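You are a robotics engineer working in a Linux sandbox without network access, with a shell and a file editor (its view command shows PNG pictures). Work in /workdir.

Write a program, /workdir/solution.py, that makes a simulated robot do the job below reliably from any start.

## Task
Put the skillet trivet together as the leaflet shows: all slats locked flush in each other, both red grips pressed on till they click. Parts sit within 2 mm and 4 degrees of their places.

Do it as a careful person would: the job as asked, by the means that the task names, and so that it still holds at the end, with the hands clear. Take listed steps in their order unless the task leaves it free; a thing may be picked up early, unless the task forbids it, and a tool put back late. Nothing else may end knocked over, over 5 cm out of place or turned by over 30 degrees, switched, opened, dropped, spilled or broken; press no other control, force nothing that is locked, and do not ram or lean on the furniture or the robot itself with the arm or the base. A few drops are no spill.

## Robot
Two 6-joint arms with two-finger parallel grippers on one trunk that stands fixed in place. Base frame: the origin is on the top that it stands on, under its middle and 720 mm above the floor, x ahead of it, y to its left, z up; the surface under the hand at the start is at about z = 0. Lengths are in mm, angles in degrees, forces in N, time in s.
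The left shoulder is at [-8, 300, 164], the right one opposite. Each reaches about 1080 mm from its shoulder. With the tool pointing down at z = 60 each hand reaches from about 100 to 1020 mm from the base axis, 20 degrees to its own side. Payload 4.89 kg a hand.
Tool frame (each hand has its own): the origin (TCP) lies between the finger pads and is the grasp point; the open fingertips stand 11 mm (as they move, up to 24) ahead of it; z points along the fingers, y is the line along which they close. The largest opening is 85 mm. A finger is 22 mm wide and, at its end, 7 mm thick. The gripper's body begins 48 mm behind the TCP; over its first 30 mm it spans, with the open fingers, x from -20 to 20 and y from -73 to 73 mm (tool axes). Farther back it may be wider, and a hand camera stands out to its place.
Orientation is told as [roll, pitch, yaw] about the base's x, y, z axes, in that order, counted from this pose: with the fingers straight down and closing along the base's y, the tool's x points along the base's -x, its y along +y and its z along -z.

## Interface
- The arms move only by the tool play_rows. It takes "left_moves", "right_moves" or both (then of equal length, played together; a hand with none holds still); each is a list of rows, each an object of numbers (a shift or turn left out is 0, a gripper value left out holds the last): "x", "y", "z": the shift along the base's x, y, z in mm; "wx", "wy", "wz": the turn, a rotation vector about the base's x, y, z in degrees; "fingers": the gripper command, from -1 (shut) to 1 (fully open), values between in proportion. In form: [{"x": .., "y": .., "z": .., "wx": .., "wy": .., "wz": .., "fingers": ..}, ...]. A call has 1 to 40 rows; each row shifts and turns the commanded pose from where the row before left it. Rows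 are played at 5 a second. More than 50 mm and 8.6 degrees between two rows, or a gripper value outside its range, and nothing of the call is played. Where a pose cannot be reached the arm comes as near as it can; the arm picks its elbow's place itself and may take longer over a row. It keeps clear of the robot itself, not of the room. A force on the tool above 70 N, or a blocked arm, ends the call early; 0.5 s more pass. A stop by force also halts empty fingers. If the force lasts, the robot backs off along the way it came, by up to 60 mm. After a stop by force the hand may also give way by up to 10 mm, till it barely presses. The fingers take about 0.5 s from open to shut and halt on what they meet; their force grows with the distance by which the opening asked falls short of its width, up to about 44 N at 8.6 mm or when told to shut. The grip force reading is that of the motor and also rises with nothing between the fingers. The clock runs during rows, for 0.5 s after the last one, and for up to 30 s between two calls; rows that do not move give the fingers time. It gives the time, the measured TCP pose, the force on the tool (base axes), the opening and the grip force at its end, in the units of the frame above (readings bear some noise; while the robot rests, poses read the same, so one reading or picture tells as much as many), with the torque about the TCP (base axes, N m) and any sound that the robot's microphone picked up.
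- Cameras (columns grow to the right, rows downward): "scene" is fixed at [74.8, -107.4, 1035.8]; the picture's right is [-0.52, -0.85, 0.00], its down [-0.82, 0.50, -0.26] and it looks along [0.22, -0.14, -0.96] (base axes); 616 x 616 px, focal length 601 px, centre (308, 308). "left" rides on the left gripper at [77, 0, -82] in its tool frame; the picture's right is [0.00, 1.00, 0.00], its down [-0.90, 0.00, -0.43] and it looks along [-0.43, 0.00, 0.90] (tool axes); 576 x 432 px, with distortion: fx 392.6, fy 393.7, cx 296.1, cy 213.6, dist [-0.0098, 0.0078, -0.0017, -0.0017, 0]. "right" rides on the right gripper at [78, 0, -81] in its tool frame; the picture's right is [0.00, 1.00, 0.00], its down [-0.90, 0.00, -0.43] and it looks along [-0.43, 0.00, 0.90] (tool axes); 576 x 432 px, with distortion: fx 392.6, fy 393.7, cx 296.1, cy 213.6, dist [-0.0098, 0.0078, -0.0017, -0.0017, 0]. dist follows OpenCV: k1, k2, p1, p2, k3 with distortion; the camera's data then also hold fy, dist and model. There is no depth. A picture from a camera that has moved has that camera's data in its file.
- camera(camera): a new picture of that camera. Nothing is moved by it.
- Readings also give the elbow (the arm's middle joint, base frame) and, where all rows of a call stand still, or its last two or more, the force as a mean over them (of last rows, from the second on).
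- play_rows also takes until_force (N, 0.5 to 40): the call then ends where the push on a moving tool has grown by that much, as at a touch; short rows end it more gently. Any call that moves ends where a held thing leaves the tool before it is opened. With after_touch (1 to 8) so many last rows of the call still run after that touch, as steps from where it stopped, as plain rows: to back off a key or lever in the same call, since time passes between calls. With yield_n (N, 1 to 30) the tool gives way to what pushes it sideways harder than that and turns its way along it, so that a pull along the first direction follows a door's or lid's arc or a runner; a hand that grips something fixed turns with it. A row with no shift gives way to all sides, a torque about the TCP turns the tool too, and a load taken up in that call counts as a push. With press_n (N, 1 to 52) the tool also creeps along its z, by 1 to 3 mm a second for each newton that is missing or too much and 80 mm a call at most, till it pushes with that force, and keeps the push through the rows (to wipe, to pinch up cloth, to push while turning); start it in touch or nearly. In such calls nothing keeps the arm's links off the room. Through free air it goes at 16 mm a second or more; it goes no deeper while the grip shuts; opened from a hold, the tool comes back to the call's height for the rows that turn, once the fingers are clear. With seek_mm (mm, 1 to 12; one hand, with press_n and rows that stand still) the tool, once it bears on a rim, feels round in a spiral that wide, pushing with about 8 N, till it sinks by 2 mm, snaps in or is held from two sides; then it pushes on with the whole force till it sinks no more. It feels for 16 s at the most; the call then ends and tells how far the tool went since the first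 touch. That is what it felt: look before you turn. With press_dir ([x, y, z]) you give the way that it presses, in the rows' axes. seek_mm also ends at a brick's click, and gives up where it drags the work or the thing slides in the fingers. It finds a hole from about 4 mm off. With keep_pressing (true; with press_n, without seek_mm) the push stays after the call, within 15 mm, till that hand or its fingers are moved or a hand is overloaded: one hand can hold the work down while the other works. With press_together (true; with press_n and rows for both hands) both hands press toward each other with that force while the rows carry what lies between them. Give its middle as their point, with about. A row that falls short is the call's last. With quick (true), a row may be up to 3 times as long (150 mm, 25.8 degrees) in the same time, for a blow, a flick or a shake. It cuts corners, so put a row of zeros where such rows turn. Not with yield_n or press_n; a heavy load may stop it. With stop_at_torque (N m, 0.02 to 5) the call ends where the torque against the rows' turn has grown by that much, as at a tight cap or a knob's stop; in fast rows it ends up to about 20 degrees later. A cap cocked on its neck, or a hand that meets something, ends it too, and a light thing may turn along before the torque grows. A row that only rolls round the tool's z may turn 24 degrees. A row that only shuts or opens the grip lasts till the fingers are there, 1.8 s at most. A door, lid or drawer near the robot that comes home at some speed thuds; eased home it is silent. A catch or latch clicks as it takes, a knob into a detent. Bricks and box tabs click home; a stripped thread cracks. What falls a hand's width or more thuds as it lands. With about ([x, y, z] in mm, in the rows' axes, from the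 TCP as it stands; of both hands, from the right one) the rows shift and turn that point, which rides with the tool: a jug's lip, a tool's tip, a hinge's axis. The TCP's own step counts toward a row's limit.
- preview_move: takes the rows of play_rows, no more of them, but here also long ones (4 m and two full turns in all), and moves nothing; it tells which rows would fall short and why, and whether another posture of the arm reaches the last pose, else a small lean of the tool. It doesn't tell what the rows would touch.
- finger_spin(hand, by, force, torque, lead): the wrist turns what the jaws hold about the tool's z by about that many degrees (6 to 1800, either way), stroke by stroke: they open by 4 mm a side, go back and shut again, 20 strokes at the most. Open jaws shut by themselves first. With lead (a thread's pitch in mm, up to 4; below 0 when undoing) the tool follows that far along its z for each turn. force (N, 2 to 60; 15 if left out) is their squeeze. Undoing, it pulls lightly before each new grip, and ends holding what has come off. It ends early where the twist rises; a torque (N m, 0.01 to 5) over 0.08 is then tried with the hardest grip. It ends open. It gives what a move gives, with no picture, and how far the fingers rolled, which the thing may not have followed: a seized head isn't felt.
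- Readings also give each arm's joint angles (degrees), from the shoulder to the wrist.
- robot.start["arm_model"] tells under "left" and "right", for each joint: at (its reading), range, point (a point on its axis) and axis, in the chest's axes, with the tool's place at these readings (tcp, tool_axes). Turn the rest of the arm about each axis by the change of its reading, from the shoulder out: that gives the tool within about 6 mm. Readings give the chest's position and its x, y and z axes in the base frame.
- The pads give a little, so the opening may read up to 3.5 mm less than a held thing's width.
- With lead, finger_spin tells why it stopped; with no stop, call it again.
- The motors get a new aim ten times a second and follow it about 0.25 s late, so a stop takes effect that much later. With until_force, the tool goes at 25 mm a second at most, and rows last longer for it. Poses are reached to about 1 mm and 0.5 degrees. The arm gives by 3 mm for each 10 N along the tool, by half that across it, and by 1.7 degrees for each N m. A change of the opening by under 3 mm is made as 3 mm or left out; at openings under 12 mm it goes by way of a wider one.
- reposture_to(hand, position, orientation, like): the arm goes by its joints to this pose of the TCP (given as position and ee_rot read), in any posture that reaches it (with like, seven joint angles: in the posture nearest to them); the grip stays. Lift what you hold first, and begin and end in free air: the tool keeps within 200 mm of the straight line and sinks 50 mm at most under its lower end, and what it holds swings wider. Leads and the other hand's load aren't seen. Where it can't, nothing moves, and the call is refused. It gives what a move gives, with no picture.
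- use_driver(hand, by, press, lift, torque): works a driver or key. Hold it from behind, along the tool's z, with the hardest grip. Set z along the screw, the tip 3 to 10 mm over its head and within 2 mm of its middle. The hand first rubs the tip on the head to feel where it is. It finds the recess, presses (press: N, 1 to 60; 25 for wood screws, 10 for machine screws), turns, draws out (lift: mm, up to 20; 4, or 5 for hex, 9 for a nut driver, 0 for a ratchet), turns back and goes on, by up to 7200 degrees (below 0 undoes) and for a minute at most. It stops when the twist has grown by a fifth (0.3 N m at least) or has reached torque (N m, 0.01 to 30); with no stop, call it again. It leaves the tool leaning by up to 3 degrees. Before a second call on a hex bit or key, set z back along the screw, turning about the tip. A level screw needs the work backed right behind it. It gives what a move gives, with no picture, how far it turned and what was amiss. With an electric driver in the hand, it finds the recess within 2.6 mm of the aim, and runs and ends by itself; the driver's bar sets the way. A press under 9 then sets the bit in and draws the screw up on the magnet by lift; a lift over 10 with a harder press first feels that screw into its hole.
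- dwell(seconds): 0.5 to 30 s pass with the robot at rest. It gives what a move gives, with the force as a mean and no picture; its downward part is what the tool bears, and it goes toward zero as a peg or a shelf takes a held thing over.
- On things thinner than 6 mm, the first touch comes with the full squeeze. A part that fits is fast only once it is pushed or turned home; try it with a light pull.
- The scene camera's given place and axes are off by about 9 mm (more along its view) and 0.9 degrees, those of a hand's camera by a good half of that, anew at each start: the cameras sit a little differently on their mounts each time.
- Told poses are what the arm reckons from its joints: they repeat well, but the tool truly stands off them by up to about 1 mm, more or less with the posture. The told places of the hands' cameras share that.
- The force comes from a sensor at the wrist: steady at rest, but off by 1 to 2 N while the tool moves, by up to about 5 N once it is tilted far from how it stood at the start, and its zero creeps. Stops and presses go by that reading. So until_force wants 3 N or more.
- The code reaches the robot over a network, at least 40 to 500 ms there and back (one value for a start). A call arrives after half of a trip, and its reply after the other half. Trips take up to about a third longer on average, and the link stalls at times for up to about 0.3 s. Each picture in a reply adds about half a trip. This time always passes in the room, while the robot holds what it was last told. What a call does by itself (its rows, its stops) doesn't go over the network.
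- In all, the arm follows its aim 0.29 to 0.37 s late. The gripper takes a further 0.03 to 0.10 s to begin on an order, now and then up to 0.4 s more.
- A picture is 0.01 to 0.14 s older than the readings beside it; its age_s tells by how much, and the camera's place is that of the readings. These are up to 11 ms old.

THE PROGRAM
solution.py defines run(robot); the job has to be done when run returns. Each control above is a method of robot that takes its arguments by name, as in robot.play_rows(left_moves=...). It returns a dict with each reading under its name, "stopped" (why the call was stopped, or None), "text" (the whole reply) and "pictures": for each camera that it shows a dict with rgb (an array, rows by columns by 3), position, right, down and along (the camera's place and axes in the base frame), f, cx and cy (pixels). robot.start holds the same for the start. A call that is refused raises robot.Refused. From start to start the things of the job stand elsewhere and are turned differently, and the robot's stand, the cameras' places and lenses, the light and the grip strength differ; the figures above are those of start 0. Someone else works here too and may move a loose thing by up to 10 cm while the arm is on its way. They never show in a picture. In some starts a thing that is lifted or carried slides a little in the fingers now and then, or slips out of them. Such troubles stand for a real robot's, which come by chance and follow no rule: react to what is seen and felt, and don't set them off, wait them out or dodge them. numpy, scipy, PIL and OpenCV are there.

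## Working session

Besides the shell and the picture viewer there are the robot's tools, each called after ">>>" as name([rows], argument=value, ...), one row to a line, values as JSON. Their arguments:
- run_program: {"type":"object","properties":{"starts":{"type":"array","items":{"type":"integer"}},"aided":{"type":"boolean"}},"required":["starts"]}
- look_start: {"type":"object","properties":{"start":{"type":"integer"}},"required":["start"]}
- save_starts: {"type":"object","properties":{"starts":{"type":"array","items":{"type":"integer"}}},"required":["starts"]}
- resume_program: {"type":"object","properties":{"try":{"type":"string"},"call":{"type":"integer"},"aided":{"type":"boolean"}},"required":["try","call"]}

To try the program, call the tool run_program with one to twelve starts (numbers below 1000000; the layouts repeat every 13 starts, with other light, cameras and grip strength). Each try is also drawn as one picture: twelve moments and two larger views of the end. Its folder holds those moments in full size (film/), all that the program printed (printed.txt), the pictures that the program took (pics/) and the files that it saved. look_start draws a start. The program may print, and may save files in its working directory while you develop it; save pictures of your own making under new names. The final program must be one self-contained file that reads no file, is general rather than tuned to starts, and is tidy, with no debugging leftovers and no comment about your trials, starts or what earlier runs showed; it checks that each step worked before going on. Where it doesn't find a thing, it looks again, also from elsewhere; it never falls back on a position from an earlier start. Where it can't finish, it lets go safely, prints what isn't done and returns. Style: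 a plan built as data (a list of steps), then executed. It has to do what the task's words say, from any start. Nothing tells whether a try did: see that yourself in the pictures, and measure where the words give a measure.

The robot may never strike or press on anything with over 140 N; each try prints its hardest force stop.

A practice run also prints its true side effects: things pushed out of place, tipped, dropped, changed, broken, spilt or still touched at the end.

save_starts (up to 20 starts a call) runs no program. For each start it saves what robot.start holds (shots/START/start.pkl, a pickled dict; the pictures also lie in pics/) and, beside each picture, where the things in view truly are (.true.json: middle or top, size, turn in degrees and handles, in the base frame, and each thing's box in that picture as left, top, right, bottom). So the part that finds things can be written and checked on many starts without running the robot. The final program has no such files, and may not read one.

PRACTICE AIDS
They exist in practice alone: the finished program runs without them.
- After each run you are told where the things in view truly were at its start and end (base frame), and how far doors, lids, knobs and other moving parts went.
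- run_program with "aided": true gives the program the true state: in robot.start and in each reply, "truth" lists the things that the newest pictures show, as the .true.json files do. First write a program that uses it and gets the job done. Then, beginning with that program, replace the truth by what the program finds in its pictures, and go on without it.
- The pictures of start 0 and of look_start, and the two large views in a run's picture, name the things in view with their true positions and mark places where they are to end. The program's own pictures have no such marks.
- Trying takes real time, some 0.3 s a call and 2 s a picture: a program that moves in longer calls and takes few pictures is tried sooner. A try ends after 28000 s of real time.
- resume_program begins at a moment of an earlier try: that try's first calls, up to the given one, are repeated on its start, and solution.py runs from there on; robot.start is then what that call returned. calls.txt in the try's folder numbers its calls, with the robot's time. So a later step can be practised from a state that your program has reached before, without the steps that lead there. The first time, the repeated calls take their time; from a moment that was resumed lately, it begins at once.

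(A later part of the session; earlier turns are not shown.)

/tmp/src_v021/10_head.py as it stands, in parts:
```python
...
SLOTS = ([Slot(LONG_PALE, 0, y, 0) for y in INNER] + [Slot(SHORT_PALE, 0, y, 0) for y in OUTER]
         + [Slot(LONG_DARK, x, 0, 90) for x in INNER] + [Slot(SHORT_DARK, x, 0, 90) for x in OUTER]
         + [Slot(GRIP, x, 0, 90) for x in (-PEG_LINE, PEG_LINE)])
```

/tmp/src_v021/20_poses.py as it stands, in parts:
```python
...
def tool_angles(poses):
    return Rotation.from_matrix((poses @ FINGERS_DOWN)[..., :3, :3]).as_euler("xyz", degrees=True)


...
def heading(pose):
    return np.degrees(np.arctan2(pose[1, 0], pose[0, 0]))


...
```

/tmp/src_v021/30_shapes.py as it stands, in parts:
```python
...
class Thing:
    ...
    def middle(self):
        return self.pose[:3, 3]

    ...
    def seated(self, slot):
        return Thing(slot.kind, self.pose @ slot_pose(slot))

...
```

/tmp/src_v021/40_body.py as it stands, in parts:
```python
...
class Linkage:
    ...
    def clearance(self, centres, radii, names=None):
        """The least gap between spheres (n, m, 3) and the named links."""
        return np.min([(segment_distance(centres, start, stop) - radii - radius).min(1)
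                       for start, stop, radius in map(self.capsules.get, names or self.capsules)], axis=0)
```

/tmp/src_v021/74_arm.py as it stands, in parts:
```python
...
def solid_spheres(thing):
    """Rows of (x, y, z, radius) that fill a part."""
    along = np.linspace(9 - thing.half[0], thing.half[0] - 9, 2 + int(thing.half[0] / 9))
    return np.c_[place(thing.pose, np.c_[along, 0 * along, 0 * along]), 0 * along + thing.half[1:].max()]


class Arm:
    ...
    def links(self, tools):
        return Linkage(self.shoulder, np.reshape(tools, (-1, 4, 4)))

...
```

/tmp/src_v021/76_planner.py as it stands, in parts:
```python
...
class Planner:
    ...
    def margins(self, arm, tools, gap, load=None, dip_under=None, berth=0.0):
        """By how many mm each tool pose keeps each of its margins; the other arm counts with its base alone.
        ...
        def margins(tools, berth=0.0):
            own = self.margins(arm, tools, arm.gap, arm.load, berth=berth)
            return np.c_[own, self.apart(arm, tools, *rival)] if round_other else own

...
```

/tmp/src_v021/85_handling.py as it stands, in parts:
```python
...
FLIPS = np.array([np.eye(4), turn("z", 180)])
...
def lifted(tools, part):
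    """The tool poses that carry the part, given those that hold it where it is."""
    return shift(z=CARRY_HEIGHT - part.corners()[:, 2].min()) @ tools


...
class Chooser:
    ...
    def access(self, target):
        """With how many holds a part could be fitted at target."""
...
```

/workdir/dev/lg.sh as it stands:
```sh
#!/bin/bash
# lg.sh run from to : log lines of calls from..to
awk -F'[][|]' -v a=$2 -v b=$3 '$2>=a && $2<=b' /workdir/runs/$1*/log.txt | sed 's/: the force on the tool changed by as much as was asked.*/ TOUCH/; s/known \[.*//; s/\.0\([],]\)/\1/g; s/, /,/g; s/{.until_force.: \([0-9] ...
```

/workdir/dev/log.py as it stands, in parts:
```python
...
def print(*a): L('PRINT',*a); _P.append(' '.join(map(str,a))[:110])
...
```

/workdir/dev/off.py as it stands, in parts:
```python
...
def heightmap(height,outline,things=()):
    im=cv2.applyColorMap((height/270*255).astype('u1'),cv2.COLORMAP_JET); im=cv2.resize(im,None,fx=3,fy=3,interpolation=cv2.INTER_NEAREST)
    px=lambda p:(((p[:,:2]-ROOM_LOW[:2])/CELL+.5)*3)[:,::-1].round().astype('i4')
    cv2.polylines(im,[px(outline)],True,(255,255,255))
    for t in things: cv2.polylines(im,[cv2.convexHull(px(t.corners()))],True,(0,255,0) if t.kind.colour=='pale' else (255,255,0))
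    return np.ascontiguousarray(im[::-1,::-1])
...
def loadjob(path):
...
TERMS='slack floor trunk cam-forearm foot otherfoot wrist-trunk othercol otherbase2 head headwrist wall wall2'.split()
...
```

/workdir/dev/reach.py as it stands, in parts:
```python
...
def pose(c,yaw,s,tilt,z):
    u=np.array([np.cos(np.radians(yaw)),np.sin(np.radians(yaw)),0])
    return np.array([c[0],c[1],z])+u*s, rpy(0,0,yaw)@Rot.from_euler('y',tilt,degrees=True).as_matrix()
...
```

```bash
cd /workdir; W=260 dev/lg.sh 021_start32 370 392 | grep -v "park \|parts \|route"; grep -h "seek_mm" runs/0{19,20,21}_*/log.txt | sed 's/{.*}//' | cut -c1-200
```

```text
[371|593]   r 9  [318,-490.4,158.4] [0,0.3,16.6] F [0.8,-0.3,-0.3] gap 11.9  
[373|596]   r 9  [289,-292.6,79.9] [0.1,-0.2,0.2] F [0.6,-0.9,0.3] gap 11.9  
[375|596] SHOT 56 right [289,-292.6,79.9,0.1,-0.2,0.2]
[375|596]    plate 0.43 0.99 p(316.8,-309.7,4.0)@-90.0 err[-0.2,0.3,0] 
[375|596] AIM 7 [289.3,-292.7,41.6,0.1,-0,0.1] now [289,-292.6,79.9,0.1,-0.2,0.2]
[376|599]   r 9 uf14 [289.5,-292.4,56.5] [0,-0.3,0.2] F [0.3,-0.2,0.3] gap 11.9  
[377|600]   r 3  [289.4,-292.4,56.4] [0,-0.3,0.2] F [0.3,-0.2,0.6] gap 18.9  
[378|602]   r 2  [289.3,-292.6,58.7] [0,-0.2,0.2] F [0,-0.4,0.5] gap 18.9  
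[379|604]   r 3  [289.4,-292.6,58.7] [0,-0.3,0.2] F [0.1,-0.6,0.3] gap 11.9  
[380|606]   r 7 {'press_n': 6,'press_dir': [0,0,-1]} [285.2,-292.7,58.5] [0,-0.4,0.2] F [2.6,-0.9,5.1] gap 11.9  
[381|607]   r 2 uf12 [283.8,-292.7,57.8] [0,-0.2,0.2] F [0.3,-0.4,0.2] gap 11.9 stopped in row 2 (right hand) TOUCH
[382|608]   r 2 {'press_n': 10,'seek_mm': 4,'press_dir': [0,0,-1]} [283.8,-292.4,53.4] [0,-0.2,0.2] F [0.3,-0.5,0.8] gap 11.9 stopped in row 2 (right hand): the force on the tool passed its limit at 70 N (the readings are from after the 
[382|608]    miss lds(317.1,-292.5,24.6)@0.0 lost 1
[383|610]   r 3  [283.9,-292.6,54.3] [0,-0.2,0.2] F [0.3,-0.4,0.4] gap 22.0  
[384|611]   r 2  [283.5,-292.6,72.1] [0,-0.3,0.2] F [0.2,-0.7,0.5] gap 22.0  
[385|613]   r 3  [283.5,-292.6,72.1] [0,-0.2,0.2] F [0.3,-0.6,0.6] gap 0.0  
[387|614]   r 2  [317.5,-292.6,72.5] [0,0.1,0.1] F [-0.2,-0.4,0.5] gap 0.0  
[388|618]   r 20 uf15 [317.3,-292.4,53.8] [0,0,0.1] F [0.5,-0.4,1.6] gap 0.0 stopped in row 14 (right hand) TOUCH
[389|620]   r 3  [316.7,-292.4,83.6] [0,0,0.1] F [0.8,-0.1,0.2] gap 0.0  
[389|620] PRESS right False
[391|625]   r 18  [347.7,-338.5,229.9] [-0.1,24.2,-111.9] F [0.5,0.1,0.7] gap 0.0  
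[392|625] SHOT 57 right [347.7,-338.5,229.9,-0.1,24.2,-111.9]
[392|625]    plate 0.71 0.96 p(317.5,-310.3,4.0)@-90.0 err[0.5,-0.3,-0] 
[392|625] CHECK 7 True 1.00 0.90 ends 2,0 [ 0.    0.32 -0.12 -0.   -0.06  0.11]
[392|625] STEP seat part 9,a long dark slat
[360|564]   r 2  [321.1, -257.7, 46.1] [0.2, -0.1, -78.8] F [-1.1, -0.8, 0.5] gap 12.0 stopped in row 2 (right hand): it sank and bears again, or is held from two sides; the commanded pose is now t 
[568|870]   r 2  [451.3, -224.9, 42.0] [0.4, 10.6, 105.8] F [-0.1, -1.0, 2.1] gap 22.1 stopped in row 2 (right hand): it sank and bears again, or is held from two sides; the commanded pose is now t 
[306|524]   l 2  [334.0, -245.4, 52.9] [0.0, 8.6, -179.1] F [0.8, 0.0, -1.1] gap 12.0 stopped in row 2 (left hand): it sank and bears again, or is held from two sides; the commanded pose is now th 
[343|585]   r 2  [272.2, -281.4, 49.1] [0.7, 10.0, 1.1] F [1.8, 0.6, -0.3] gap 12.0 stopped in row 2 (right hand): it sank and bears again, or is held from two sides; the commanded pose is now t 
[379|641]   r 2  [276.6, -313.9, 48.3] [-0.4, 19.7, 0.7] F [1.0, 0.1, -0.3] gap 12.0 stopped in row 2 (right hand): it sank and bears again, or is held from two sides; the commanded pose is now t 
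[411|692]   r 2  [275.8, -348.5, 48.7] [0.1, 20.3, 1.0] F [1.9, -0.2, 0.3] gap 12.0 stopped in row 2 (right hand): it sank and bears again, or is held from two sides; the commanded pose is now t 
[533|903]   r 2  [305.0, -211.8, 48.3] [-0.2, 10.0, 0.8] F [1.4, 0.4, -0.3] gap 12.0 stopped in row 2 (right hand): it sank and bears again, or is held from two sides; the commanded pose is now t 
[398|645]   l 2  [296.3, -157.5, 53.6] [0.9, -0.1, -3.1] F [-0.6, 0.7, 1.1] gap 11.9 stopped in row 2 (left hand): it sank and bears again, or is held from two sides; the commanded pose is now th 
[434|705]   r 2  [364.1, -127.1, 47.8] [-0.4, 0.4, 176.8] F [1.4, -0.5, -0.6] gap 11.9 stopped in row 2 (right hand): it sank and bears again, or is held from two sides; the commanded pose is now t 
[657|1044]   r 2  [336.5, -23.8, 48.2] [0.6, 0.0, -3.0] F [0.9, 0.0, 0.4] gap 11.9 stopped in row 2 (right hand): it sank and bears again, or is held from two sides; the commanded pose is now t 
[369|596]   l 2  [309.8, -307.3, 59.8] [0.3, -0.9, -103.7] F [2.8, 0.1, 7.4] gap 12.0  
[422|680]   l 2  [306.9, -314.5, 46.4] [-0.3, 0.2, -102.0] F [2.0, 0.9, 6.5] gap 12.0  
[496|792]   l 2  [309.9, -300.8, 54.3] [1.2, -10.3, -101.8] F [-0.6, -0.4, 1.5] gap 12.0 stopped in row 2 (left hand): it sank and bears again, or is held from two sides; the commanded pose is now th 
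[542|855]   l 2  [309.6, -301.8, 55.4] [0.0, -4.6, -103.2] F [-0.2, -1.0, 1.5] gap 12.0 stopped in row 2 (left hand): it sank and bears again, or is held from two sides; the commanded pose is now th 
[394|610]   r 2  [234.2, -10.2, 48.6] [0.8, 0.4, 0.2] F [0.3, 1.4, 0.8] gap 12.0 stopped in row 2 (right hand): it sank and bears again, or is held from two sides; the commanded pose is now t 
[462|714]   r 2  [302.5, -78.1, 54.6] [-1.0, 0.1, 179.9] F [-0.2, 2.1, 1.2] gap 12.0 stopped in row 2 (right hand): it sank and bears again, or is held from two sides; the commanded pose is now t 
[587|899]   r 2  [273.8, -146.0, 49.1] [0.7, 19.6, 0.0] F [-0.1, 1.0, -0.2] gap 12.0 stopped in row 2 (right hand): it sank and bears again, or is held from two sides; the commanded pose is now t 
[266|420]   l 2  [377.5, -363.7, 54.5] [-0.7, 0.8, 177.1] F [-1.3, -0.1, 1.3] gap 11.8 stopped in row 2 (left hand): it sank and bears again, or is held from two sides; the commanded pose is now th 
[298|469]   l 2  [374.4, -328.9, 50.0] [-0.1, 10.0, 177.0] F [0.0, -0.3, -0.4] gap 11.8 stopped in row 2 (left hand): it sank and bears again, or is held from two sides; the commanded pose is now th 
[344|534]   r 2  [286.0, -293.5, 49.5] [0.8, 9.3, 1.2] F [1.0, 1.5, 0.7] gap 11.9 stopped in row 2 (right hand): it sank and bears again, or is held from two sides; the commanded pose is now t 
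[374|576]   r 2  [286.6, -326.6, 49.5] [-0.2, 10.0, -0.3] F [0.4, 0.2, 1.9] gap 11.9 stopped in row 2 (right hand): it sank and bears again, or is held from two sides; the commanded pose is now t 
[411|634]   r 2  [350.0, -361.6, 47.9] [-0.5, 0.5, -180.0] F [0.9, 1.3, 0.2] gap 11.9 stopped in row 2 (right hand): it sank and bears again, or is held from two sides; the commanded pose is now t 
[296|434]   r 2  [278.8, -63.9, 47.5] [1.0, -1.0, -1.4] F [-0.2, -0.7, 0.7] gap 12.0 stopped in row 2 (right hand): it sank and bears again, or is held from two sides; the commanded pose is now t 
[324|625]   l 2  [237.9, -285.8, 48.8] [-0.5, 0.3, -90.7] F [-0.4, -1.8, 0.8] gap 12.0 stopped in row 2 (left hand): it sank and bears again, or is held from two sides; the commanded pose is now th 
[395|754]   r 2  [304.4, -346.4, 49.1] [0.2, 19.0, 89.0] F [0.2, 0.8, 1.0] gap 12.0 stopped in row 2 (right hand): it sank and bears again, or is held from two sides; the commanded pose is now t 
[434|824]   r 2  [339.0, -248.2, 49.9] [0.3, -10.6, -90.7] F [0.0, -0.7, 0.8] gap 12.0 stopped in row 2 (right hand): it sank and bears again, or is held from two sides; the commanded pose is now t 
[326|549]   l 2  [306.3, -309.1, 47.6] [-0.2, -0.1, 179.6] F [0.6, -0.2, 0.7] gap 12.0 stopped in row 2 (left hand): it sank and bears again, or is held from two sides; the commanded pose is now th 
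[362|608]   l 2  [305.9, -342.8, 48.3] [0.1, -0.3, 179.6] F [0.3, -0.1, 0.5] gap 12.0 stopped in row 2 (left hand): it sank and bears again, or is held from two sides; the commanded pose is now th 
[401|676]   r 2  [308.1, -376.9, 48.7] [-0.4, -9.8, 179.4] F [0.8, 0.7, 1.6] gap 12.0 stopped in row 2 (right hand): it sank and bears again, or is held from two sides; the commanded pose is now t 
[466|775]   l 2  [271.2, -273.6, 47.3] [0.3, 0.4, 179.6] F [1.4, 0.1, 0.4] gap 12.0 stopped in row 2 (left hand): it sank and bears again, or is held from two sides; the commanded pose is now th 
[346|641]   l 2  [372.8, -163.2, 47.3] [0.4, 0.5, 178.5] F [0.4, 0.2, 0.0] gap 12.0 stopped in row 2 (left hand): it sank and bears again, or is held from two sides; the commanded pose is now th 
[475|861]   l 2  [308.3, -60.5, 45.9] [0.7, -0.6, -2.0] F [-0.2, 1.7, 0.8] gap 12.0 stopped in row 2 (left hand): it sank and bears again, or is held from two sides; the commanded pose is now th 
[460|708]   l 2  [358.5, -57.8, 48.1] [-0.8, 0.1, -177.1] F [-0.7, 0.9, 0.1] gap 12.1 stopped in row 2 (left hand): it sank and bears again, or is held from two sides; the commanded pose is now th 
[668|1027]   l 2  [300.7, -161.9, 47.9] [0.2, -0.4, 4.9] F [-0.1, -0.1, -0.4] gap 12.1 stopped in row 2 (left hand): it sank and bears again, or is held from two sides; the commanded pose is now th 
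[574|913]   l 2  [332.3, -246.1, 49.3] [-0.4, 8.6, -179.3] F [1.0, 0.4, 0.3] gap 12.0 stopped in row 2 (left hand): it sank and bears again, or is held from two sides; the commanded pose is now th 
[645|1028]   l 2  [336.8, -278.8, 47.7] [0.0, -0.3, -178.7] F [0.3, 0.0, 0.5] gap 12.0 stopped in row 2 (left hand): it sank and bears again, or is held from two sides; the commanded pose is now th 
[683|1090]   r 2  [272.6, -315.3, 48.2] [0.9, 10.3, 0.9] F [2.0, 1.5, -0.1] gap 12.0 stopped in row 2 (right hand): it sank and bears again, or is held from two sides; the commanded pose is now t 
[720|1147]   r 2  [276.5, -347.5, 48.0] [-0.5, 19.9, 0.8] F [1.9, -0.6, -0.5] gap 12.0 stopped in row 2 (right hand): it sank and bears again, or is held from two sides; the commanded pose is now t 
[858|1356]   r 2  [307.9, -382.2, 47.6] [0.5, 10.5, 1.1] F [-0.2, 0.1, -0.8] gap 12.0 stopped in row 2 (right hand): it sank and bears again, or is held from two sides; the commanded pose is now t 
[282|443]   l 2  [350.1, -258.4, 48.2] [0.5, 0.1, -179.8] F [0.1, -1.2, 0.5] gap 12.0 stopped in row 2 (left hand): it sank and bears again, or is held from two sides; the commanded pose is now th 
[320|502]   r 2  [286.8, -294.1, 50.1] [0.8, 9.8, 0.1] F [0.1, 1.1, -0.2] gap 12.0 stopped in row 2 (right hand): it sank and bears again, or is held from two sides; the commanded pose is now t 
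[540|822]   l 2  [319.5, -395.0, 52.4] [0.2, -10.5, -179.7] F [0.5, -0.8, 1.8] gap 12.0 stopped in row 2 (left hand): it sank and bears again, or is held from two sides; the commanded pose is now th 
[577|880]   r 2  [337.8, -166.9, 40.6] [-0.6, 1.2, 0.2] F [0.0, -0.5, 0.7] gap 22.1 stopped in row 2 (right hand): it sank and bears again, or is held from two sides; the commanded pose is now t 
[212|322]   r 2  [326.4, -378.7, 44.2] [0.1, -0.2, 11.4] F [0.0, 0.5, -0.9] gap 12.1 stopped in row 2 (right hand): it sank and bears again, or is held from two sides; the commanded pose is now t 
[296|448]   l 2  [253.5, -271.7, 48.7] [0.2, 0.5, -78.9] F [-0.6, 0.6, 0.5] gap 12.1 stopped in row 2 (left hand): it sank and bears again, or is held from two sides; the commanded pose is now th 
[284|446]   l 2  [296.0, -157.6, 47.6] [0.9, 0.1, -2.9] F [0.1, 1.3, 0.8] gap 12.1 stopped in row 2 (left hand): it sank and bears again, or is held from two sides; the commanded pose is now th 
[356|552]   r 2  [299.0, -89.1, 46.6] [0.4, -0.6, -3.3] F [0.3, -0.2, 1.3] gap 12.1 stopped in row 2 (right hand): it sank and bears again, or is held from two sides; the commanded pose is now t 
[291|472]   r 2  [233.3, -8.5, 47.2] [-1.0, 0.0, -0.2] F [0.0, -0.5, 0.9] gap 12.2 stopped in row 2 (right hand): it sank and bears again, or is held from two sides; the commanded pose is now t 
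[326|528]   l 2  [232.3, -43.4, 47.5] [0.1, -0.5, 0.0] F [0.7, 0.7, 0.7] gap 12.2 stopped in row 2 (left hand): it sank and bears again, or is held from two sides; the commanded pose is now th 
[359|581]   r 2  [300.4, -77.7, 46.9] [-0.1, 0.3, 179.8] F [0.7, -0.2, 0.7] gap 12.2 stopped in row 2 (right hand): it sank and bears again, or is held from two sides; the commanded pose is now t 
[289|449]   r 2  [309.0, -359.4, 47.3] [0.3, -0.3, -3.1] F [-2.3, 1.1, 6.3] gap 12.0 stopped in row 2 (right hand): it sank and bears again, or is held from two sides; the commanded pose is now t 
[319|495]   r 2  [310.7, -325.2, 47.7] [0.0, 0.0, -3.1] F [-0.4, 0.6, 0.6] gap 12.0 stopped in row 2 (right hand): it sank and bears again, or is held from two sides; the commanded pose is now t 
[354|550]   r 2  [312.7, -291.6, 46.9] [0.5, -0.4, -2.9] F [0.5, 1.8, -0.2] gap 12.0 stopped in row 2 (right hand): it sank and bears again, or is held from two sides; the commanded pose is now t 
[391|609]   r 2  [318.2, -256.3, 48.7] [-0.2, 9.2, -3.1] F [0.4, -0.1, 0.1] gap 12.0 stopped in row 2 (right hand): it sank and bears again, or is held from two sides; the commanded pose is now t 
[427|666]   l 2  [332.7, -394.4, 50.1] [0.1, 20.0, 176.9] F [0.9, 0.4, 0.9] gap 12.0 stopped in row 2 (left hand): it sank and bears again, or is held from two sides; the commanded pose is now th 
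[294|492]   l 2  [347.2, -259.4, 52.4] [0.0, 10.4, 180.0] F [-0.9, -0.2, 0.0] gap 11.9 stopped in row 2 (left hand): it sank and bears again, or is held from two sides; the commanded pose is now th 
[329|549]   r 2  [286.4, -292.0, 48.1] [-0.6, 10.0, 0.1] F [0.1, -0.9, 0.6] gap 11.9 stopped in row 2 (right hand): it sank and bears again, or is held from two sides; the commanded pose is now t 
[367|608]   r 2  [287.4, -327.8, 49.4] [0.5, 9.9, 0.0] F [0.3, 0.3, 1.0] gap 11.9 stopped in row 2 (right hand): it sank and bears again, or is held from two sides; the commanded pose is now t 
[401|664]   r 2  [351.5, -360.2, 47.5] [-0.1, -0.7, 180.0] F [-0.2, -0.8, 0.7] gap 11.9 stopped in row 2 (right hand): it sank and bears again, or is held from two sides; the commanded pose is now t 
[433|719]   r 2  [316.5, -223.8, 46.9] [-0.8, -0.3, -0.2] F [-0.1, -1.1, 1.3] gap 11.9 stopped in row 2 (right hand): it sank and bears again, or is held from two sides; the commanded pose is now t 
[290|483]   l 2  [276.6, -164.4, 47.9] [-0.1, -0.5, -1.5] F [1.0, -0.7, 1.4] gap 12.0 stopped in row 2 (left hand): it sank and bears again, or is held from two sides; the commanded pose is now th 
[355|584]   r 2  [345.9, -99.5, 47.5] [-0.9, 0.4, 178.6] F [1.5, 1.2, 2.4] gap 12.0 stopped in row 2 (right hand): it sank and bears again, or is held from two sides; the commanded pose is now t 
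[453|734]   r 2  [275.6, -28.5, 51.5] [-0.1, -12.5, -1.0] F [1.5, -0.5, 1.4] gap 12.0 stopped in row 2 (right hand): it sank and bears again, or is held from two sides; the commanded pose is now t 
[309|524]   l 2  [235.5, -286.0, 48.0] [0.2, 0.8, -90.6] F [-0.4, -0.6, 0.2] gap 12.1 stopped in row 2 (left hand): it sank and bears again, or is held from two sides; the commanded pose is now th 
[415|690]   r 2  [338.7, -246.0, 48.9] [0.0, -20.6, -90.8] F [-2.1, 1.4, 0.9] gap 12.1 stopped in row 2 (right hand): it sank and bears again, or is held from two sides; the commanded pose is now t 
[449|752]   r 2  [203.4, -277.7, 48.4] [-0.5, -20.3, -90.7] F [-2.7, 1.6, 1.7] gap 12.1 stopped in row 2 (right hand): it sank and bears again, or is held from two sides; the commanded pose is now t 
[716|1297]   l 2  [303.3, -307.7, 54.1] [0.0, 0.1, 179.9] F [0.0, -0.9, 0.0] gap 12.0 stopped in row 2 (left hand): it sank and bears again, or is held from two sides; the commanded pose is now th 
[758|1367]   r 2  [303.9, -343.2, 53.9] [-0.1, -0.7, 179.7] F [-0.4, 0.1, 1.0] gap 12.0 stopped in row 2 (right hand): it sank and bears again, or is held from two sides; the commanded pose is now t 
[903|1613]   r 2  [274.0, -444.4, 49.7] [0.3, 10.7, -0.2] F [-0.8, 0.2, 0.5] gap 12.0 stopped in row 2 (right hand): it sank and bears again, or is held from two sides; the commanded pose is now t 
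[389|611]   l 2  [374.2, -164.5, 54.1] [-0.1, -0.8, 178.3] F [-0.3, -0.2, 0.7] gap 12.0 stopped in row 2 (left hand): it sank and bears again, or is held from two sides; the commanded pose is now th 
[331|596]   r 2  [294.4, -69.9, 54.8] [0.0, -1.6, 1.7] F [1.3, -0.9, 0.3] gap 12.2 stopped in row 2 (right hand): it sank and bears again, or is held from two sides; the commanded pose is now t 
[405|714]   l 2  [301.2, -139.3, 47.6] [1.0, -0.2, 2.5] F [-0.9, 0.2, -0.5] gap 12.2 stopped in row 2 (left hand): it sank and bears again, or is held from two sides; the commanded pose is now th 
[434|760]   l 2  [302.4, -171.6, 48.5] [-0.4, -0.1, 2.3] F [-1.4, -0.1, 0.3] gap 12.2 stopped in row 2 (left hand): it sank and bears again, or is held from two sides; the commanded pose is now th 
[469|820]   r 2  [330.1, -35.0, 47.6] [0.2, 0.2, 2.0] F [-0.9, -0.9, 0.6] gap 12.2 stopped in row 2 (right hand): it sank and bears again, or is held from two sides; the commanded pose is now t 
[296|480]   l 2  [351.0, -258.6, 56.6] [-0.3, -0.2, 180.0] F [-0.3, -1.0, -0.1] gap 11.9 stopped in row 2 (left hand): it sank and bears again, or is held from two sides; the commanded pose is now th 
[343|553]   l 2  [350.4, -259.0, 48.4] [0.1, 0.4, -179.9] F [-0.4, -0.3, -0.2] gap 11.9 stopped in row 2 (left hand): it sank and bears again, or is held from two sides; the commanded pose is now th 
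[382|608]   r 2  [283.8, -292.4, 53.4] [0.0, -0.2, 0.2] F [0.3, -0.5, 0.8] gap 11.9 stopped in row 2 (right hand): the force on the tool passed its limit at 70 N (the readings are from after the 
[413|657]   r 2  [287.3, -326.2, 49.6] [-0.2, 10.1, 0.0] F [-0.4, -0.3, 1.8] gap 11.9 stopped in row 2 (right hand): it sank and bears again, or is held from two sides; the commanded pose is now t 
[538|848]   r 2  [321.6, -395.5, 49.6] [-0.2, -10.1, -180.0] F [-0.6, -0.7, 1.3] gap 11.9 stopped in row 2 (right hand): it sank and bears again, or is held from two sides; the commanded pose is now t
[302|554]   r 2  [291.1, -61.4, 54.5] [0.6, -0.3, 3.0] F [0.4, 0.3, 0.6] gap 12.0 stopped in row 2 (right hand): it sank and bears again, or is held from two sides; the commanded pose is now t 
[373|688]   r 2  [362.5, -124.1, 48.0] [0.8, -1.8, -176.4] F [-8.4, 0.0, 10.1] gap 12.0  
[423|766]   l 2  [348.3, -89.4, 69.3] [-0.1, 3.1, 37.3] F [2.2, 0.7, 0.1] gap 12.0 stopped in row 2 (left hand): it sank and bears again, or is held from two sides; the commanded pose is now th 
[518|940]   l 2  [347.2, -92.8, 58.4] [0.5, -3.0, 35.8] F [1.0, 0.9, -0.5] gap 12.0 stopped in row 2 (left hand): it sank and bears again, or is held from two sides; the commanded pose is now th 
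[523|964]   l 2  [344.2, -95.3, 57.5] [2.3, -3.7, 37.6] F [-6.5, 9.2, 12.3] gap 12.0  
[580|1070]   l 2  [345.6, -88.5, 59.7] [-3.0, -0.4, 38.1] F [2.3, -15.0, 5.2] gap 12.4  
[627|1155]   l 2  [342.4, -95.0, 52.0] [0.4, 3.0, 35.0] F [1.2, 0.3, 0.6] gap 12.0 stopped in row 2 (left hand): it sank and bears again, or is held from two sides; the commanded pose is now th 
[714|1290]   l 2  [400.5, -52.0, 54.0] [-0.6, 0.3, -143.9] F [0.9, 0.8, 0.7] gap 12.0 stopped in row 2 (left hand): it sank and bears again, or is held from two sides; the commanded pose is now th 
[720|1312]   l 2  [395.6, -54.8, 46.4] [-0.6, -0.9, -143.4] F [1.3, 0.6, 0.0] gap 12.0 stopped in row 2 (left hand): it sank and bears again, or is held from two sides; the commanded pose is now th 
[752|1380]   r 2  [286.9, 32.7, 63.9] [1.3, 0.2, 37.7] F [-9.5, 8.7, 7.6] gap 12.0  
[794|1461]   r 2  [292.3, 35.9, 62.0] [0.7, -0.4, 36.8] F [-4.1, 5.7, 6.2] gap 12.0  
[841|1545]   r 2  [287.2, 32.8, 64.4] [-0.6, 10.0, 32.9] F [2.7, -6.9, 8.7] gap 12.0  
[885|1628]   r 2  [281.6, 30.4, 61.5] [0.8, -0.1, 38.8] F [-8.2, 2.5, 7.8] gap 12.0  
[931|1712]   r 2  [287.1, 30.8, 62.3] [0.7, -0.6, 34.5] F [-2.7, 6.4, 6.5] gap 12.0  
[992|1815]   r 2  [285.7, 33.8, 63.1] [-0.7, -0.3, 33.0] F [4.7, -6.9, 6.4] gap 12.0  
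[1035|1899]   r 2  [286.4, 33.1, 63.1] [-0.5, -0.1, 32.5] F [3.0, -8.4, 9.1] gap 12.0  
[1080|1981]   r 2  [291.0, 39.6, 63.0] [0.5, -0.3, 40.1] F [-4.2, 0.9, 7.6] gap 12.0  
[1133|2076]   r 2  [284.2, 34.2, 63.1] [-0.2, 9.9, 37.2] F [0.1, -7.5, 6.8] gap 12.0  
[365|546]   l 2  [331.3, -245.7, 50.1] [-0.2, 10.1, -179.3] F [-1.2, 1.0, 1.0] gap 12.2 stopped in row 2 (left hand): it sank and bears again, or is held from two sides; the commanded pose is now th 
[442|649]   r 2  [277.3, -313.7, 49.0] [-0.1, 20.7, 0.7] F [0.8, 0.2, 0.6] gap 12.2 stopped in row 2 (right hand): it sank and bears again, or is held from two sides; the commanded pose is now t 
[473|708]   r 2  [276.1, -348.0, 49.4] [0.7, 21.9, 0.9] F [1.4, 3.6, 7.2] gap 12.2  
[399|608]   r 2  [232.7, -9.6, 47.7] [0.6, 0.2, 0.2] F [0.4, 1.2, -0.9] gap 12.0 stopped in row 2 (right hand): it sank and bears again, or is held from two sides; the commanded pose is now t 
[263|380]   r 2  [282.9, -259.2, 47.5] [0.3, -0.8, -0.2] F [1.3, -0.7, 0.2] gap 12.1 stopped in row 2 (right hand): it sank and bears again, or is held from two sides; the commanded pose is now t 
[334|474]   r 2  [287.4, -327.7, 49.4] [0.5, 9.9, 0.1] F [-0.2, 1.1, 0.2] gap 12.1 stopped in row 2 (right hand): it sank and bears again, or is held from two sides; the commanded pose is now t 
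[241|403]   l 2  [285.9, -403.9, 40.9] [0.6, -0.4, 179.2] F [0.4, -0.9, 2.3] gap 11.9 stopped in row 2 (left hand): it sank and bears again, or is held from two sides; the commanded pose is now th 
[309|566]   l 2  [185.1, -353.9, 45.5] [0.9, -10.5, -91.1] F [0.3, -0.9, 1.3] gap 12.2 stopped in row 2 (left hand): it sank and bears again, or is held from two sides; the commanded pose is now th 
[410|740]   l 2  [304.6, -308.8, 47.8] [-0.1, 0.2, 179.2] F [0.0, -1.5, 0.7] gap 12.2 stopped in row 2 (left hand): it sank and bears again, or is held from two sides; the commanded pose is now th 
[553|968]   r 2  [308.6, -409.7, 50.3] [0.9, -10.3, 179.2] F [-0.7, -1.9, 0.0] gap 12.2 stopped in row 2 (right hand): it sank and bears again, or is held from two sides; the commanded pose is now t 
[624|1081]   l 2  [272.6, -275.3, 48.4] [-0.9, -0.3, 179.6] F [-1.0, -1.9, 1.1] gap 12.2 stopped in row 2 (left hand): it sank and bears again, or is held from two sides; the commanded pose is now th 
[665|1102]   l 2  [310.7, -59.3, 48.0] [0.1, 1.1, -1.8] F [0.8, -0.2, 2.6] gap 12.0 stopped in row 2 (left hand): it sank and bears again, or is held from two sides; the commanded pose is now th 
[700|1158]   l 2  [338.5, -196.5, 48.3] [0.0, -0.8, -2.2] F [0.6, 0.4, 0.8] gap 12.0 stopped in row 2 (left hand): it sank and bears again, or is held from two sides; the commanded pose is now th 
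[413|762]   r 2  [306.7, -172.3, 49.6] [0.3, 9.8, 2.2] F [-0.4, 0.2, 1.2] gap 12.0 stopped in row 2 (right hand): it sank and bears again, or is held from two sides; the commanded pose is now t 
[481|878]   r 2  [344.0, -205.8, 49.2] [1.0, 19.7, 2.6] F [-0.9, 2.1, 0.5] gap 12.0 stopped in row 2 (right hand): it sank and bears again, or is held from two sides; the commanded pose is now t 
[277|443]   l 2  [254.8, -272.0, 48.4] [-0.1, 0.2, -78.5] F [-0.1, -0.4, 0.6] gap 12.0 stopped in row 2 (left hand): it sank and bears again, or is held from two sides; the commanded pose is now th 
[312|501]   r 2  [287.9, -261.7, 50.1] [0.0, -9.6, -79.0] F [0.1, 2.0, -0.3] gap 12.0 stopped in row 2 (right hand): it sank and bears again, or is held from two sides; the commanded pose is now t 
[290|445]   r 2  [365.4, -126.7, 47.5] [-0.9, 0.3, 176.9] F [-0.6, 0.4, 0.3] gap 12.1 stopped in row 2 (right hand): it sank and bears again, or is held from two sides; the commanded pose is now t 
[413|630]   l 2  [324.7, -192.5, 50.4] [0.5, -9.4, -3.2] F [-0.7, 0.2, 1.4] gap 12.1 stopped in row 2 (left hand): it sank and bears again, or is held from two sides; the commanded pose is now th 
[450|688]   r 2  [338.1, -21.3, 47.9] [-0.3, 0.3, -3.0] F [-0.2, 0.0, 1.7] gap 12.1 stopped in row 2 (right hand): it sank and bears again, or is held from two sides; the commanded pose is now t 
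[419|673]   l 2  [347.7, -258.7, 50.0] [-0.1, 10.6, -179.9] F [-0.3, -0.3, 1.0] gap 11.9 stopped in row 2 (left hand): it sank and bears again, or is held from two sides; the commanded pose is now th 
```

```bash
cd /workdir; cat dev/off.py; cat dev/ed.py; grep -n "PLATE_SHIFT\|PRINT" runs/021_start47/log.txt | cut -c1-160 | head -20; grep -l PLATE_SHIFT runs/0{19,20,21}_*/log.txt
```

```text
# offline helpers: exec this
import sys,glob,pickle,time,json
for _f in sorted(glob.glob('/workdir/dev/src/*.py')): exec(compile(open(_f).read(),_f,'exec'))
np.set_printoptions(precision=2,suppress=True,linewidth=170)
SH={'left':np.array([60,420,164.]),'right':np.array([60,-420,164.])}
def tool_of(last,h): return shift(*last[h+'_position'])@turn('xyz',last[h+'_ee_rot'])@FINGERS_DOWN
def shot(run,n):
    d=pickle.load(open(glob.glob((run if run[0]=='/' else f'/workdir/runs/{run}*')+f'/shot{n:03d}.pkl')[0],'rb')); d['picture']['rgb']=cv2.imdecode(d['picture']['rgb'],-1)
    s=Shot.__new__(Shot); s.__dict__.update(d)
    s.things=[Thing(KN[k],p,r,[SLOTS[i] for i in f]) for k,p,r,f in d['things']]
    s.load=d['load'] and Thing(KN[d['load'][0]],d['load'][1],d['load'][2]); return s
def sview(s,corr=None,margin=6):
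    v=View(s,s.correction if corr is None else corr,margin); v.develop(s.tint); return v
def mkview(pic,h,last,delta=np.zeros(6),tint=None,margin=5):
    rd=dict(last); arms=[Arm.__new__(Arm) for _ in range(2)]
    for a,k in zip(arms,(h,'left' if h=='right' else 'right')): a.hand=k; a.readings=rd; a.shoulder=SH[k]; a.load=None
    arms[0].mount=inverse(arms[0].tool)@camera_pose(pic)
    v=View(Shot(*arms,pic),delta,margin); v.develop(tint); return v
def heightmap(height,outline,things=()):
    im=cv2.applyColorMap((height/270*255).astype('u1'),cv2.COLORMAP_JET); im=cv2.resize(im,None,fx=3,fy=3,interpolation=cv2.INTER_NEAREST)
    px=lambda p:(((p[:,:2]-ROOM_LOW[:2])/CELL+.5)*3)[:,::-1].round().astype('i4')
    cv2.polylines(im,[px(outline)],True,(255,255,255))
    for t in things: cv2.polylines(im,[cv2.convexHull(px(t.corners()))],True,(0,255,0) if t.kind.colour=='pale' else (255,255,0))
    return np.ascontiguousarray(im[::-1,::-1])
KN={k.name:k for k in PART_KINDS}; KN['plate']=PLATE; KN['trivet grip']=GRIP; KN['trivet plate']=PLATE
def tthing(t):
    k=KN[t['name']]; c=t['centre']
    return Thing(k,level_pose(c[0],c[1],4 if k==PLATE else c[2],t['yaw']+(90 if k==GRIP else 0)))
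def tthings(T): return [tthing(t) for t in T if t['name'] in KN]
def draw(v,things=(),sc=1,mask=True,gamma=.7,col=(0,255,0)):
    im=((v.rgb[...,::-1]/255.)**gamma*255).astype('u1'); im=cv2.resize(im,None,fx=sc,fy=sc,interpolation=cv2.INTER_CUBIC)
    if mask:
        cs,_=cv2.findContours((v.clear<.5).astype('u1'),cv2.RETR_LIST,cv2.CHAIN_APPROX_NONE); cv2.drawContours(im,[(c*sc).astype('i4') for c in cs],-1,(255,0,255))
    for t in things:
        p=Probe(v,t,[]); 
        if not len(p.pixels): continue
        o,f=p.residuals(1.5)
        for q,ok in zip((p.pixels+.5)*sc-.5,f&(abs(o)<1.2+.4*p.scale+1.5*p.slack)): cv2.circle(im,(int(round(q[0])),int(round(q[1]))),0 if sc==1 else 1,col if ok else (0,0,255),-1)
    return im
def mont(ims,cols,out='/tmp/a.png'):
    ims=list(ims)
    while len(ims)%cols: ims.append(np.zeros_like(ims[0]))
    cv2.imwrite(out,np.vstack([np.hstack(ims[i:i+cols]) for i in range(0,len(ims),cols)]))
def oldlog(run):
    for e in pickle.load(open(f'/workdir/runs/{run}/log.pkl','rb')):
        if e[1]!='scene': yield e[0],e[1],e[2]['pictures'][e[1]],e[3],e[2].get('truth',[])
exec(open('/workdir/dev/layouts.py').read())
def allpics():
    for i in range(13):
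        s=pickle.load(open(f'/workdir/shots/{i}/start.pkl','rb'))
        for h in('left','right'): yield f's{i}{h[0]}',h,s['pictures'][h],s,tthings(layout(i))
    for r in (0,2,3,5,9,11):
        for k,(n,h,pic,last,T) in enumerate(oldlog(f'007_start{r}')): yield f'r{r}.{k}{h[0]}',h,pic,last,tthings(T)

def loadjob(path):
    S=pickle.load(open(glob.glob(path)[0],'rb'))
    class R: start=S['readings']
    j=Job(R); room=j.scene.room; room.height=S['height']; room.widen(S['outline']); room.measure()
    for a,m in zip(j.arms,S['mounts']): a.mount=m
    for k,p,r,f in S['things']:
        if k=='plate': j.plate.pose=p; j.plate.filled[:]=[SLOTS[i] for i in f]; j.scene.tracker.put(j.plate)
        else: j.scene.add(Thing(KN[k],p,r))
    return j
def terms(planner,*a,**k):
    return planner.margins(*a,**k)
    src=open('/workdir/dev/src/76_planner.py').read(); src=textwrap.dedent(src[src.index('    def clearance'):src.index('    @staticmethod\n    def apart')]).replace('np.min([','np.array([').replace('], axis=0)','])')
    g=dict(globals()); exec(src,g); return g['clearance'](planner,*a,**k).T
TERMS='slack floor trunk cam-forearm foot otherfoot wrist-trunk othercol otherbase2 head headwrist wall wall2'.split()
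def tr(run,ns,name):
    for n in ns:
        s=shot(run,n); print(n,[(t['centre'],t['yaw'],t['tilt'],t['foot_top_z']) for t in s.truth or [] if name in t['name'] or 'plate' in t['name']])
def sub(f,*pairs):
    import glob
    f=glob.glob('/workdir/dev/src/'+f+'*')[0] if not f.endswith('.py') else f
    s=open(f).read()
    for a,b in zip(pairs[::2],pairs[1::2]):
        assert a in s,(f,a)
        s=s.replace(a,b)
    open(f,'w').write(s)
def between(f,a,b,new):
    import glob
    f=glob.glob('/workdir/dev/src/'+f+'*')[0] if not f.endswith('.py') else f
    s=open(f).read(); i=s.index(a); j=s.index(b,i) if b else len(s)
    open(f,'w').write(s[:i]+new+s[j:])
676:[517|819] PLATE_SHIFT [ 0. 30.  0.] 0.6s
698:[537|851] PLATE_SHIFT [10.   17.32  0.  ] 0.5s
729:[559|906] PLATE_SHIFT [-10.    17.32   0.  ] 0.2s
748:[576|933] PLATE_SHIFT [0. 0. 0.] 0.2s
780:[595|981] PLATE_SHIFT [0. 0. 0.] 0.2s
797:[605|1012] PLATE_SHIFT [0. 0. 0.] 0.2s
826:[621|1061] PLATE_SHIFT [0. 0. 0.] 0.2s
840:[627|1087] PLATE_SHIFT [0. 0. 0.] 0.2s
871:[646|1135] PRINT seat part 13, a red grip: no arm can bring a red grip to its place
878:[651|1142] PLATE_SHIFT [0. 0. 0.] 0.2s
892:[657|1167] PLATE_SHIFT [0. 0. 0.] 0.2s
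923:[675|1215] PLATE_SHIFT [0. 0. 0.] 0.3s
937:[681|1249] PLATE_SHIFT [0. 0. 0.] 0.2s
967:[698|1300] PLATE_SHIFT [0. 0. 0.] 0.2s
983:[706|1338] PLATE_SHIFT [0. 0. 0.] 0.2s
1012:[722|1386] PRINT seat part 13, a red grip: no arm can bring a red grip to its place
1019:[727|1392] PLATE_SHIFT [0. 0. 0.] 0.2s
1033:[733|1423] PLATE_SHIFT [0. 0. 0.] 0.2s
1065:[752|1474] PLATE_SHIFT [0. 0. 0.] 0.3s
1079:[758|1503] PLATE_SHIFT [0. 0. 0.] 0.2s
runs/019_start13/log.txt
runs/019_start21/log.txt
runs/020_start26/log.txt
runs/020_start34/log.txt
runs/021_start47/log.txt
runs/021_start52/log.txt
```

```bash
cd /workdir; ls runs/021_start47 | grep -v "^shot" | head -20; ls runs/021_start47/film | head -20
```

```text
calls.txt
end.pkl
film
film.png
log.txt
pics
printed.txt
solution.py
survey.pkl
00_0s.png
01_60s.png
02_159s.png
03_255s.png
04_403s.png
05_617s.png
06_957s.png
07_1189s.png
08_1527s.png
09_1917s.png
10_2665s.png
11_3095s.png
```

```bash
cd /workdir; cat > /tmp/t1.py <<'E'
exec(open('/workdir/dev/off.py').read())
j=loadjob('/workdir/runs/021_start47/survey.pkl')
print(j.plate.middle,heading(j.plate.pose))
hm=heightmap(j.scene.room.height,j.scene.room.outline,j.scene.things)
f=cv2.imread('/workdir/runs/021_start47/film/05_617s.png'); f=cv2.resize(f,(int(f.shape[1]*hm.shape[0]/f.shape[0]),hm.shape[0]))
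cv2.imwrite('/tmp/a.png',np.hstack([hm,f]))
j.scene.parts=[]
P=j.plate
for slot in SLOTS[-2:]:
    t=P.seated(slot); print(t.middle,j.chooser.access(t))
t=min([P.seated(s) for s in SLOTS[-2:]],key=lambda t:t.middle[0])
body=solid_spheres(t)
for arm in j.arms:
    print(arm.hand,'foot',arm.links(arm.tool).clearance(body[None,:,:3],body[:,3],['foot']))
    holds=j.chooser.holds(arm,t,True)[0]
    tools=(t.pose@FLIPS[:,None]@holds).reshape(-1,4,4)
    m=np.minimum(j.planner.margins(arm,tools,36,dip_under=28),j.planner.margins(arm,lifted(tools,t),36,dip_under=28))
    for k in np.argsort(-m.min(1))[:6]:
        print(np.r_[tools[k,:3,3],tool_angles(tools[k])].round(),[(TERMS[i],round(m[k,i])) for i in np.argsort(m[k])[:3]])
E
OMP_NUM_THREADS=1 python3 /tmp/t1.py; for r in 019_start13 019_start21 020_start26 020_start34 021_start52; do echo $r; grep -n "PLATE_SHIFT" runs/$r/log.txt | cut -c1-100 | head -4; grep "   plate 0" runs/$r/log.txt | sed -n '3p;$p' | cut -c1-90; done
```

```text
[ 287.42 -319.9     4.  ] -0.6815922770737031
[ 144.43 -318.2    18.  ] 0
[ 430.41 -321.6    18.  ] 20
left foot [625.16]
[ 145. -291.   42.   -0.   20.   89.] [('slack', 9), ('othercol', 11), ('floor', 17)]
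[ 145. -311.   42.    0.  -20.  -91.] [('otherfoot', 8), ('floor', 17), ('othercol', 32)]
[ 144. -315.   41.    0.  -10.  -91.] [('otherfoot', 2), ('floor', 17), ('othercol', 26)]
[ 145. -311.   42.   -0.   20.   89.] [('othercol', -2), ('otherfoot', 8), ('slack', 9)]
[ 145. -295.   41.   -0.   10.   89.] [('othercol', -4), ('slack', 9), ('otherfoot', 14)]
[ 144. -318.   40.    0.    0.  -91.] [('otherfoot', -5), ('otherbase2', 1), ('othercol', 10)]
right foot [22.89]
[ 145. -291.   42.   -0.   20.   89.] [('wall2', -15), ('slack', -1), ('trunk', 5)]
[ 145. -311.   42.   -0.   20.   89.] [('wall2', -46), ('trunk', -16), ('slack', -3)]
[ 145. -311.   42.    0.  -20.  -91.] [('wall2', -46), ('trunk', -16), ('slack', -3)]
[ 144. -331.   42.    0.  -20.  -91.] [('wall2', -70), ('trunk', -36), ('wrist-trunk', -11)]
[ 145. -295.   41.   -0.   10.   89.] [('wall2', -75), ('trunk', -32), ('wrist-trunk', -10)]
[ 144. -315.   41.   -0.   10.   89.] [('wall2', -93), ('trunk', -56), ('wrist-trunk', -18)]
019_start13
602:[463|712] PLATE_SHIFT [17.32 10.    0.  ] 0.7s
655:[508|776] PLATE_SHIFT [10.   17.32  0.  ] 0.5s
[21|30]    plate 0.90 1.00 p(311.8,-295.3,4.0)@11.3 err[0.8, -0.3, 0.3] known [-1.04  4.4 
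[578|888]    plate 0.56 1.00 p(320.3,-288.6,4.0)@16.1 err[0.3, -0.6, 0.1] known [ 4.   -0.
019_start21
2857:[769|1558] PLATE_SHIFT [17.32 10.    0.  ] 0.6s
[26|45]    plate 0.73 1.00 p(287.6,-320.4,4.0)@-0.2 err[0.6, -0.4, 0.8] known [ 1.07  2.04
[1028|2032]    plate 0.59 1.00 p(293.3,-317.4,4.0)@2.1 err[0.3, 0.6, 0.1] known [ 3.83 -4.
020_start26
658:[506|721] PLATE_SHIFT [10.   17.32  0.  ] 0.7s
[25|39]    plate 0.61 1.00 p(311.1,-294.8,4.0)@11.4 err[0.1, 0.2, 0.4] known [ 2.24 -3.19 
[583|837]    plate 0.56 1.00 p(322.6,-286.7,4.0)@17.4 err[-0.4, 0.3, 0.4] known [-4.77  0.
020_start34
628:[490|816] PLATE_SHIFT [10.   17.32  0.  ] 0.6s
[26|37]    plate 0.75 1.00 p(287.0,-320.9,4.0)@-0.4 err[-0.0, -0.9, 0.6] known [-5.24 -2.9
[566|938]    plate 0.54 1.00 p(296.6,-313.1,4.0)@5.6 err[0.6, -0.1, -0.4] known [-4.25  4.
021_start52
625:[472|727] PLATE_SHIFT [10.   17.32  0.  ] 0.8s
[24|39]    plate 0.83 1.00 p(311.1,-294.7,4.0)@11.8 err[0.1, 0.3, 0.8] known [ 1.06  0.36 
[588|897]    plate 0.56 1.00 p(321.7,-287.4,4.0)@17.3 err[0.7, -0.4, 0.3] known [ 1.61 -0.
```

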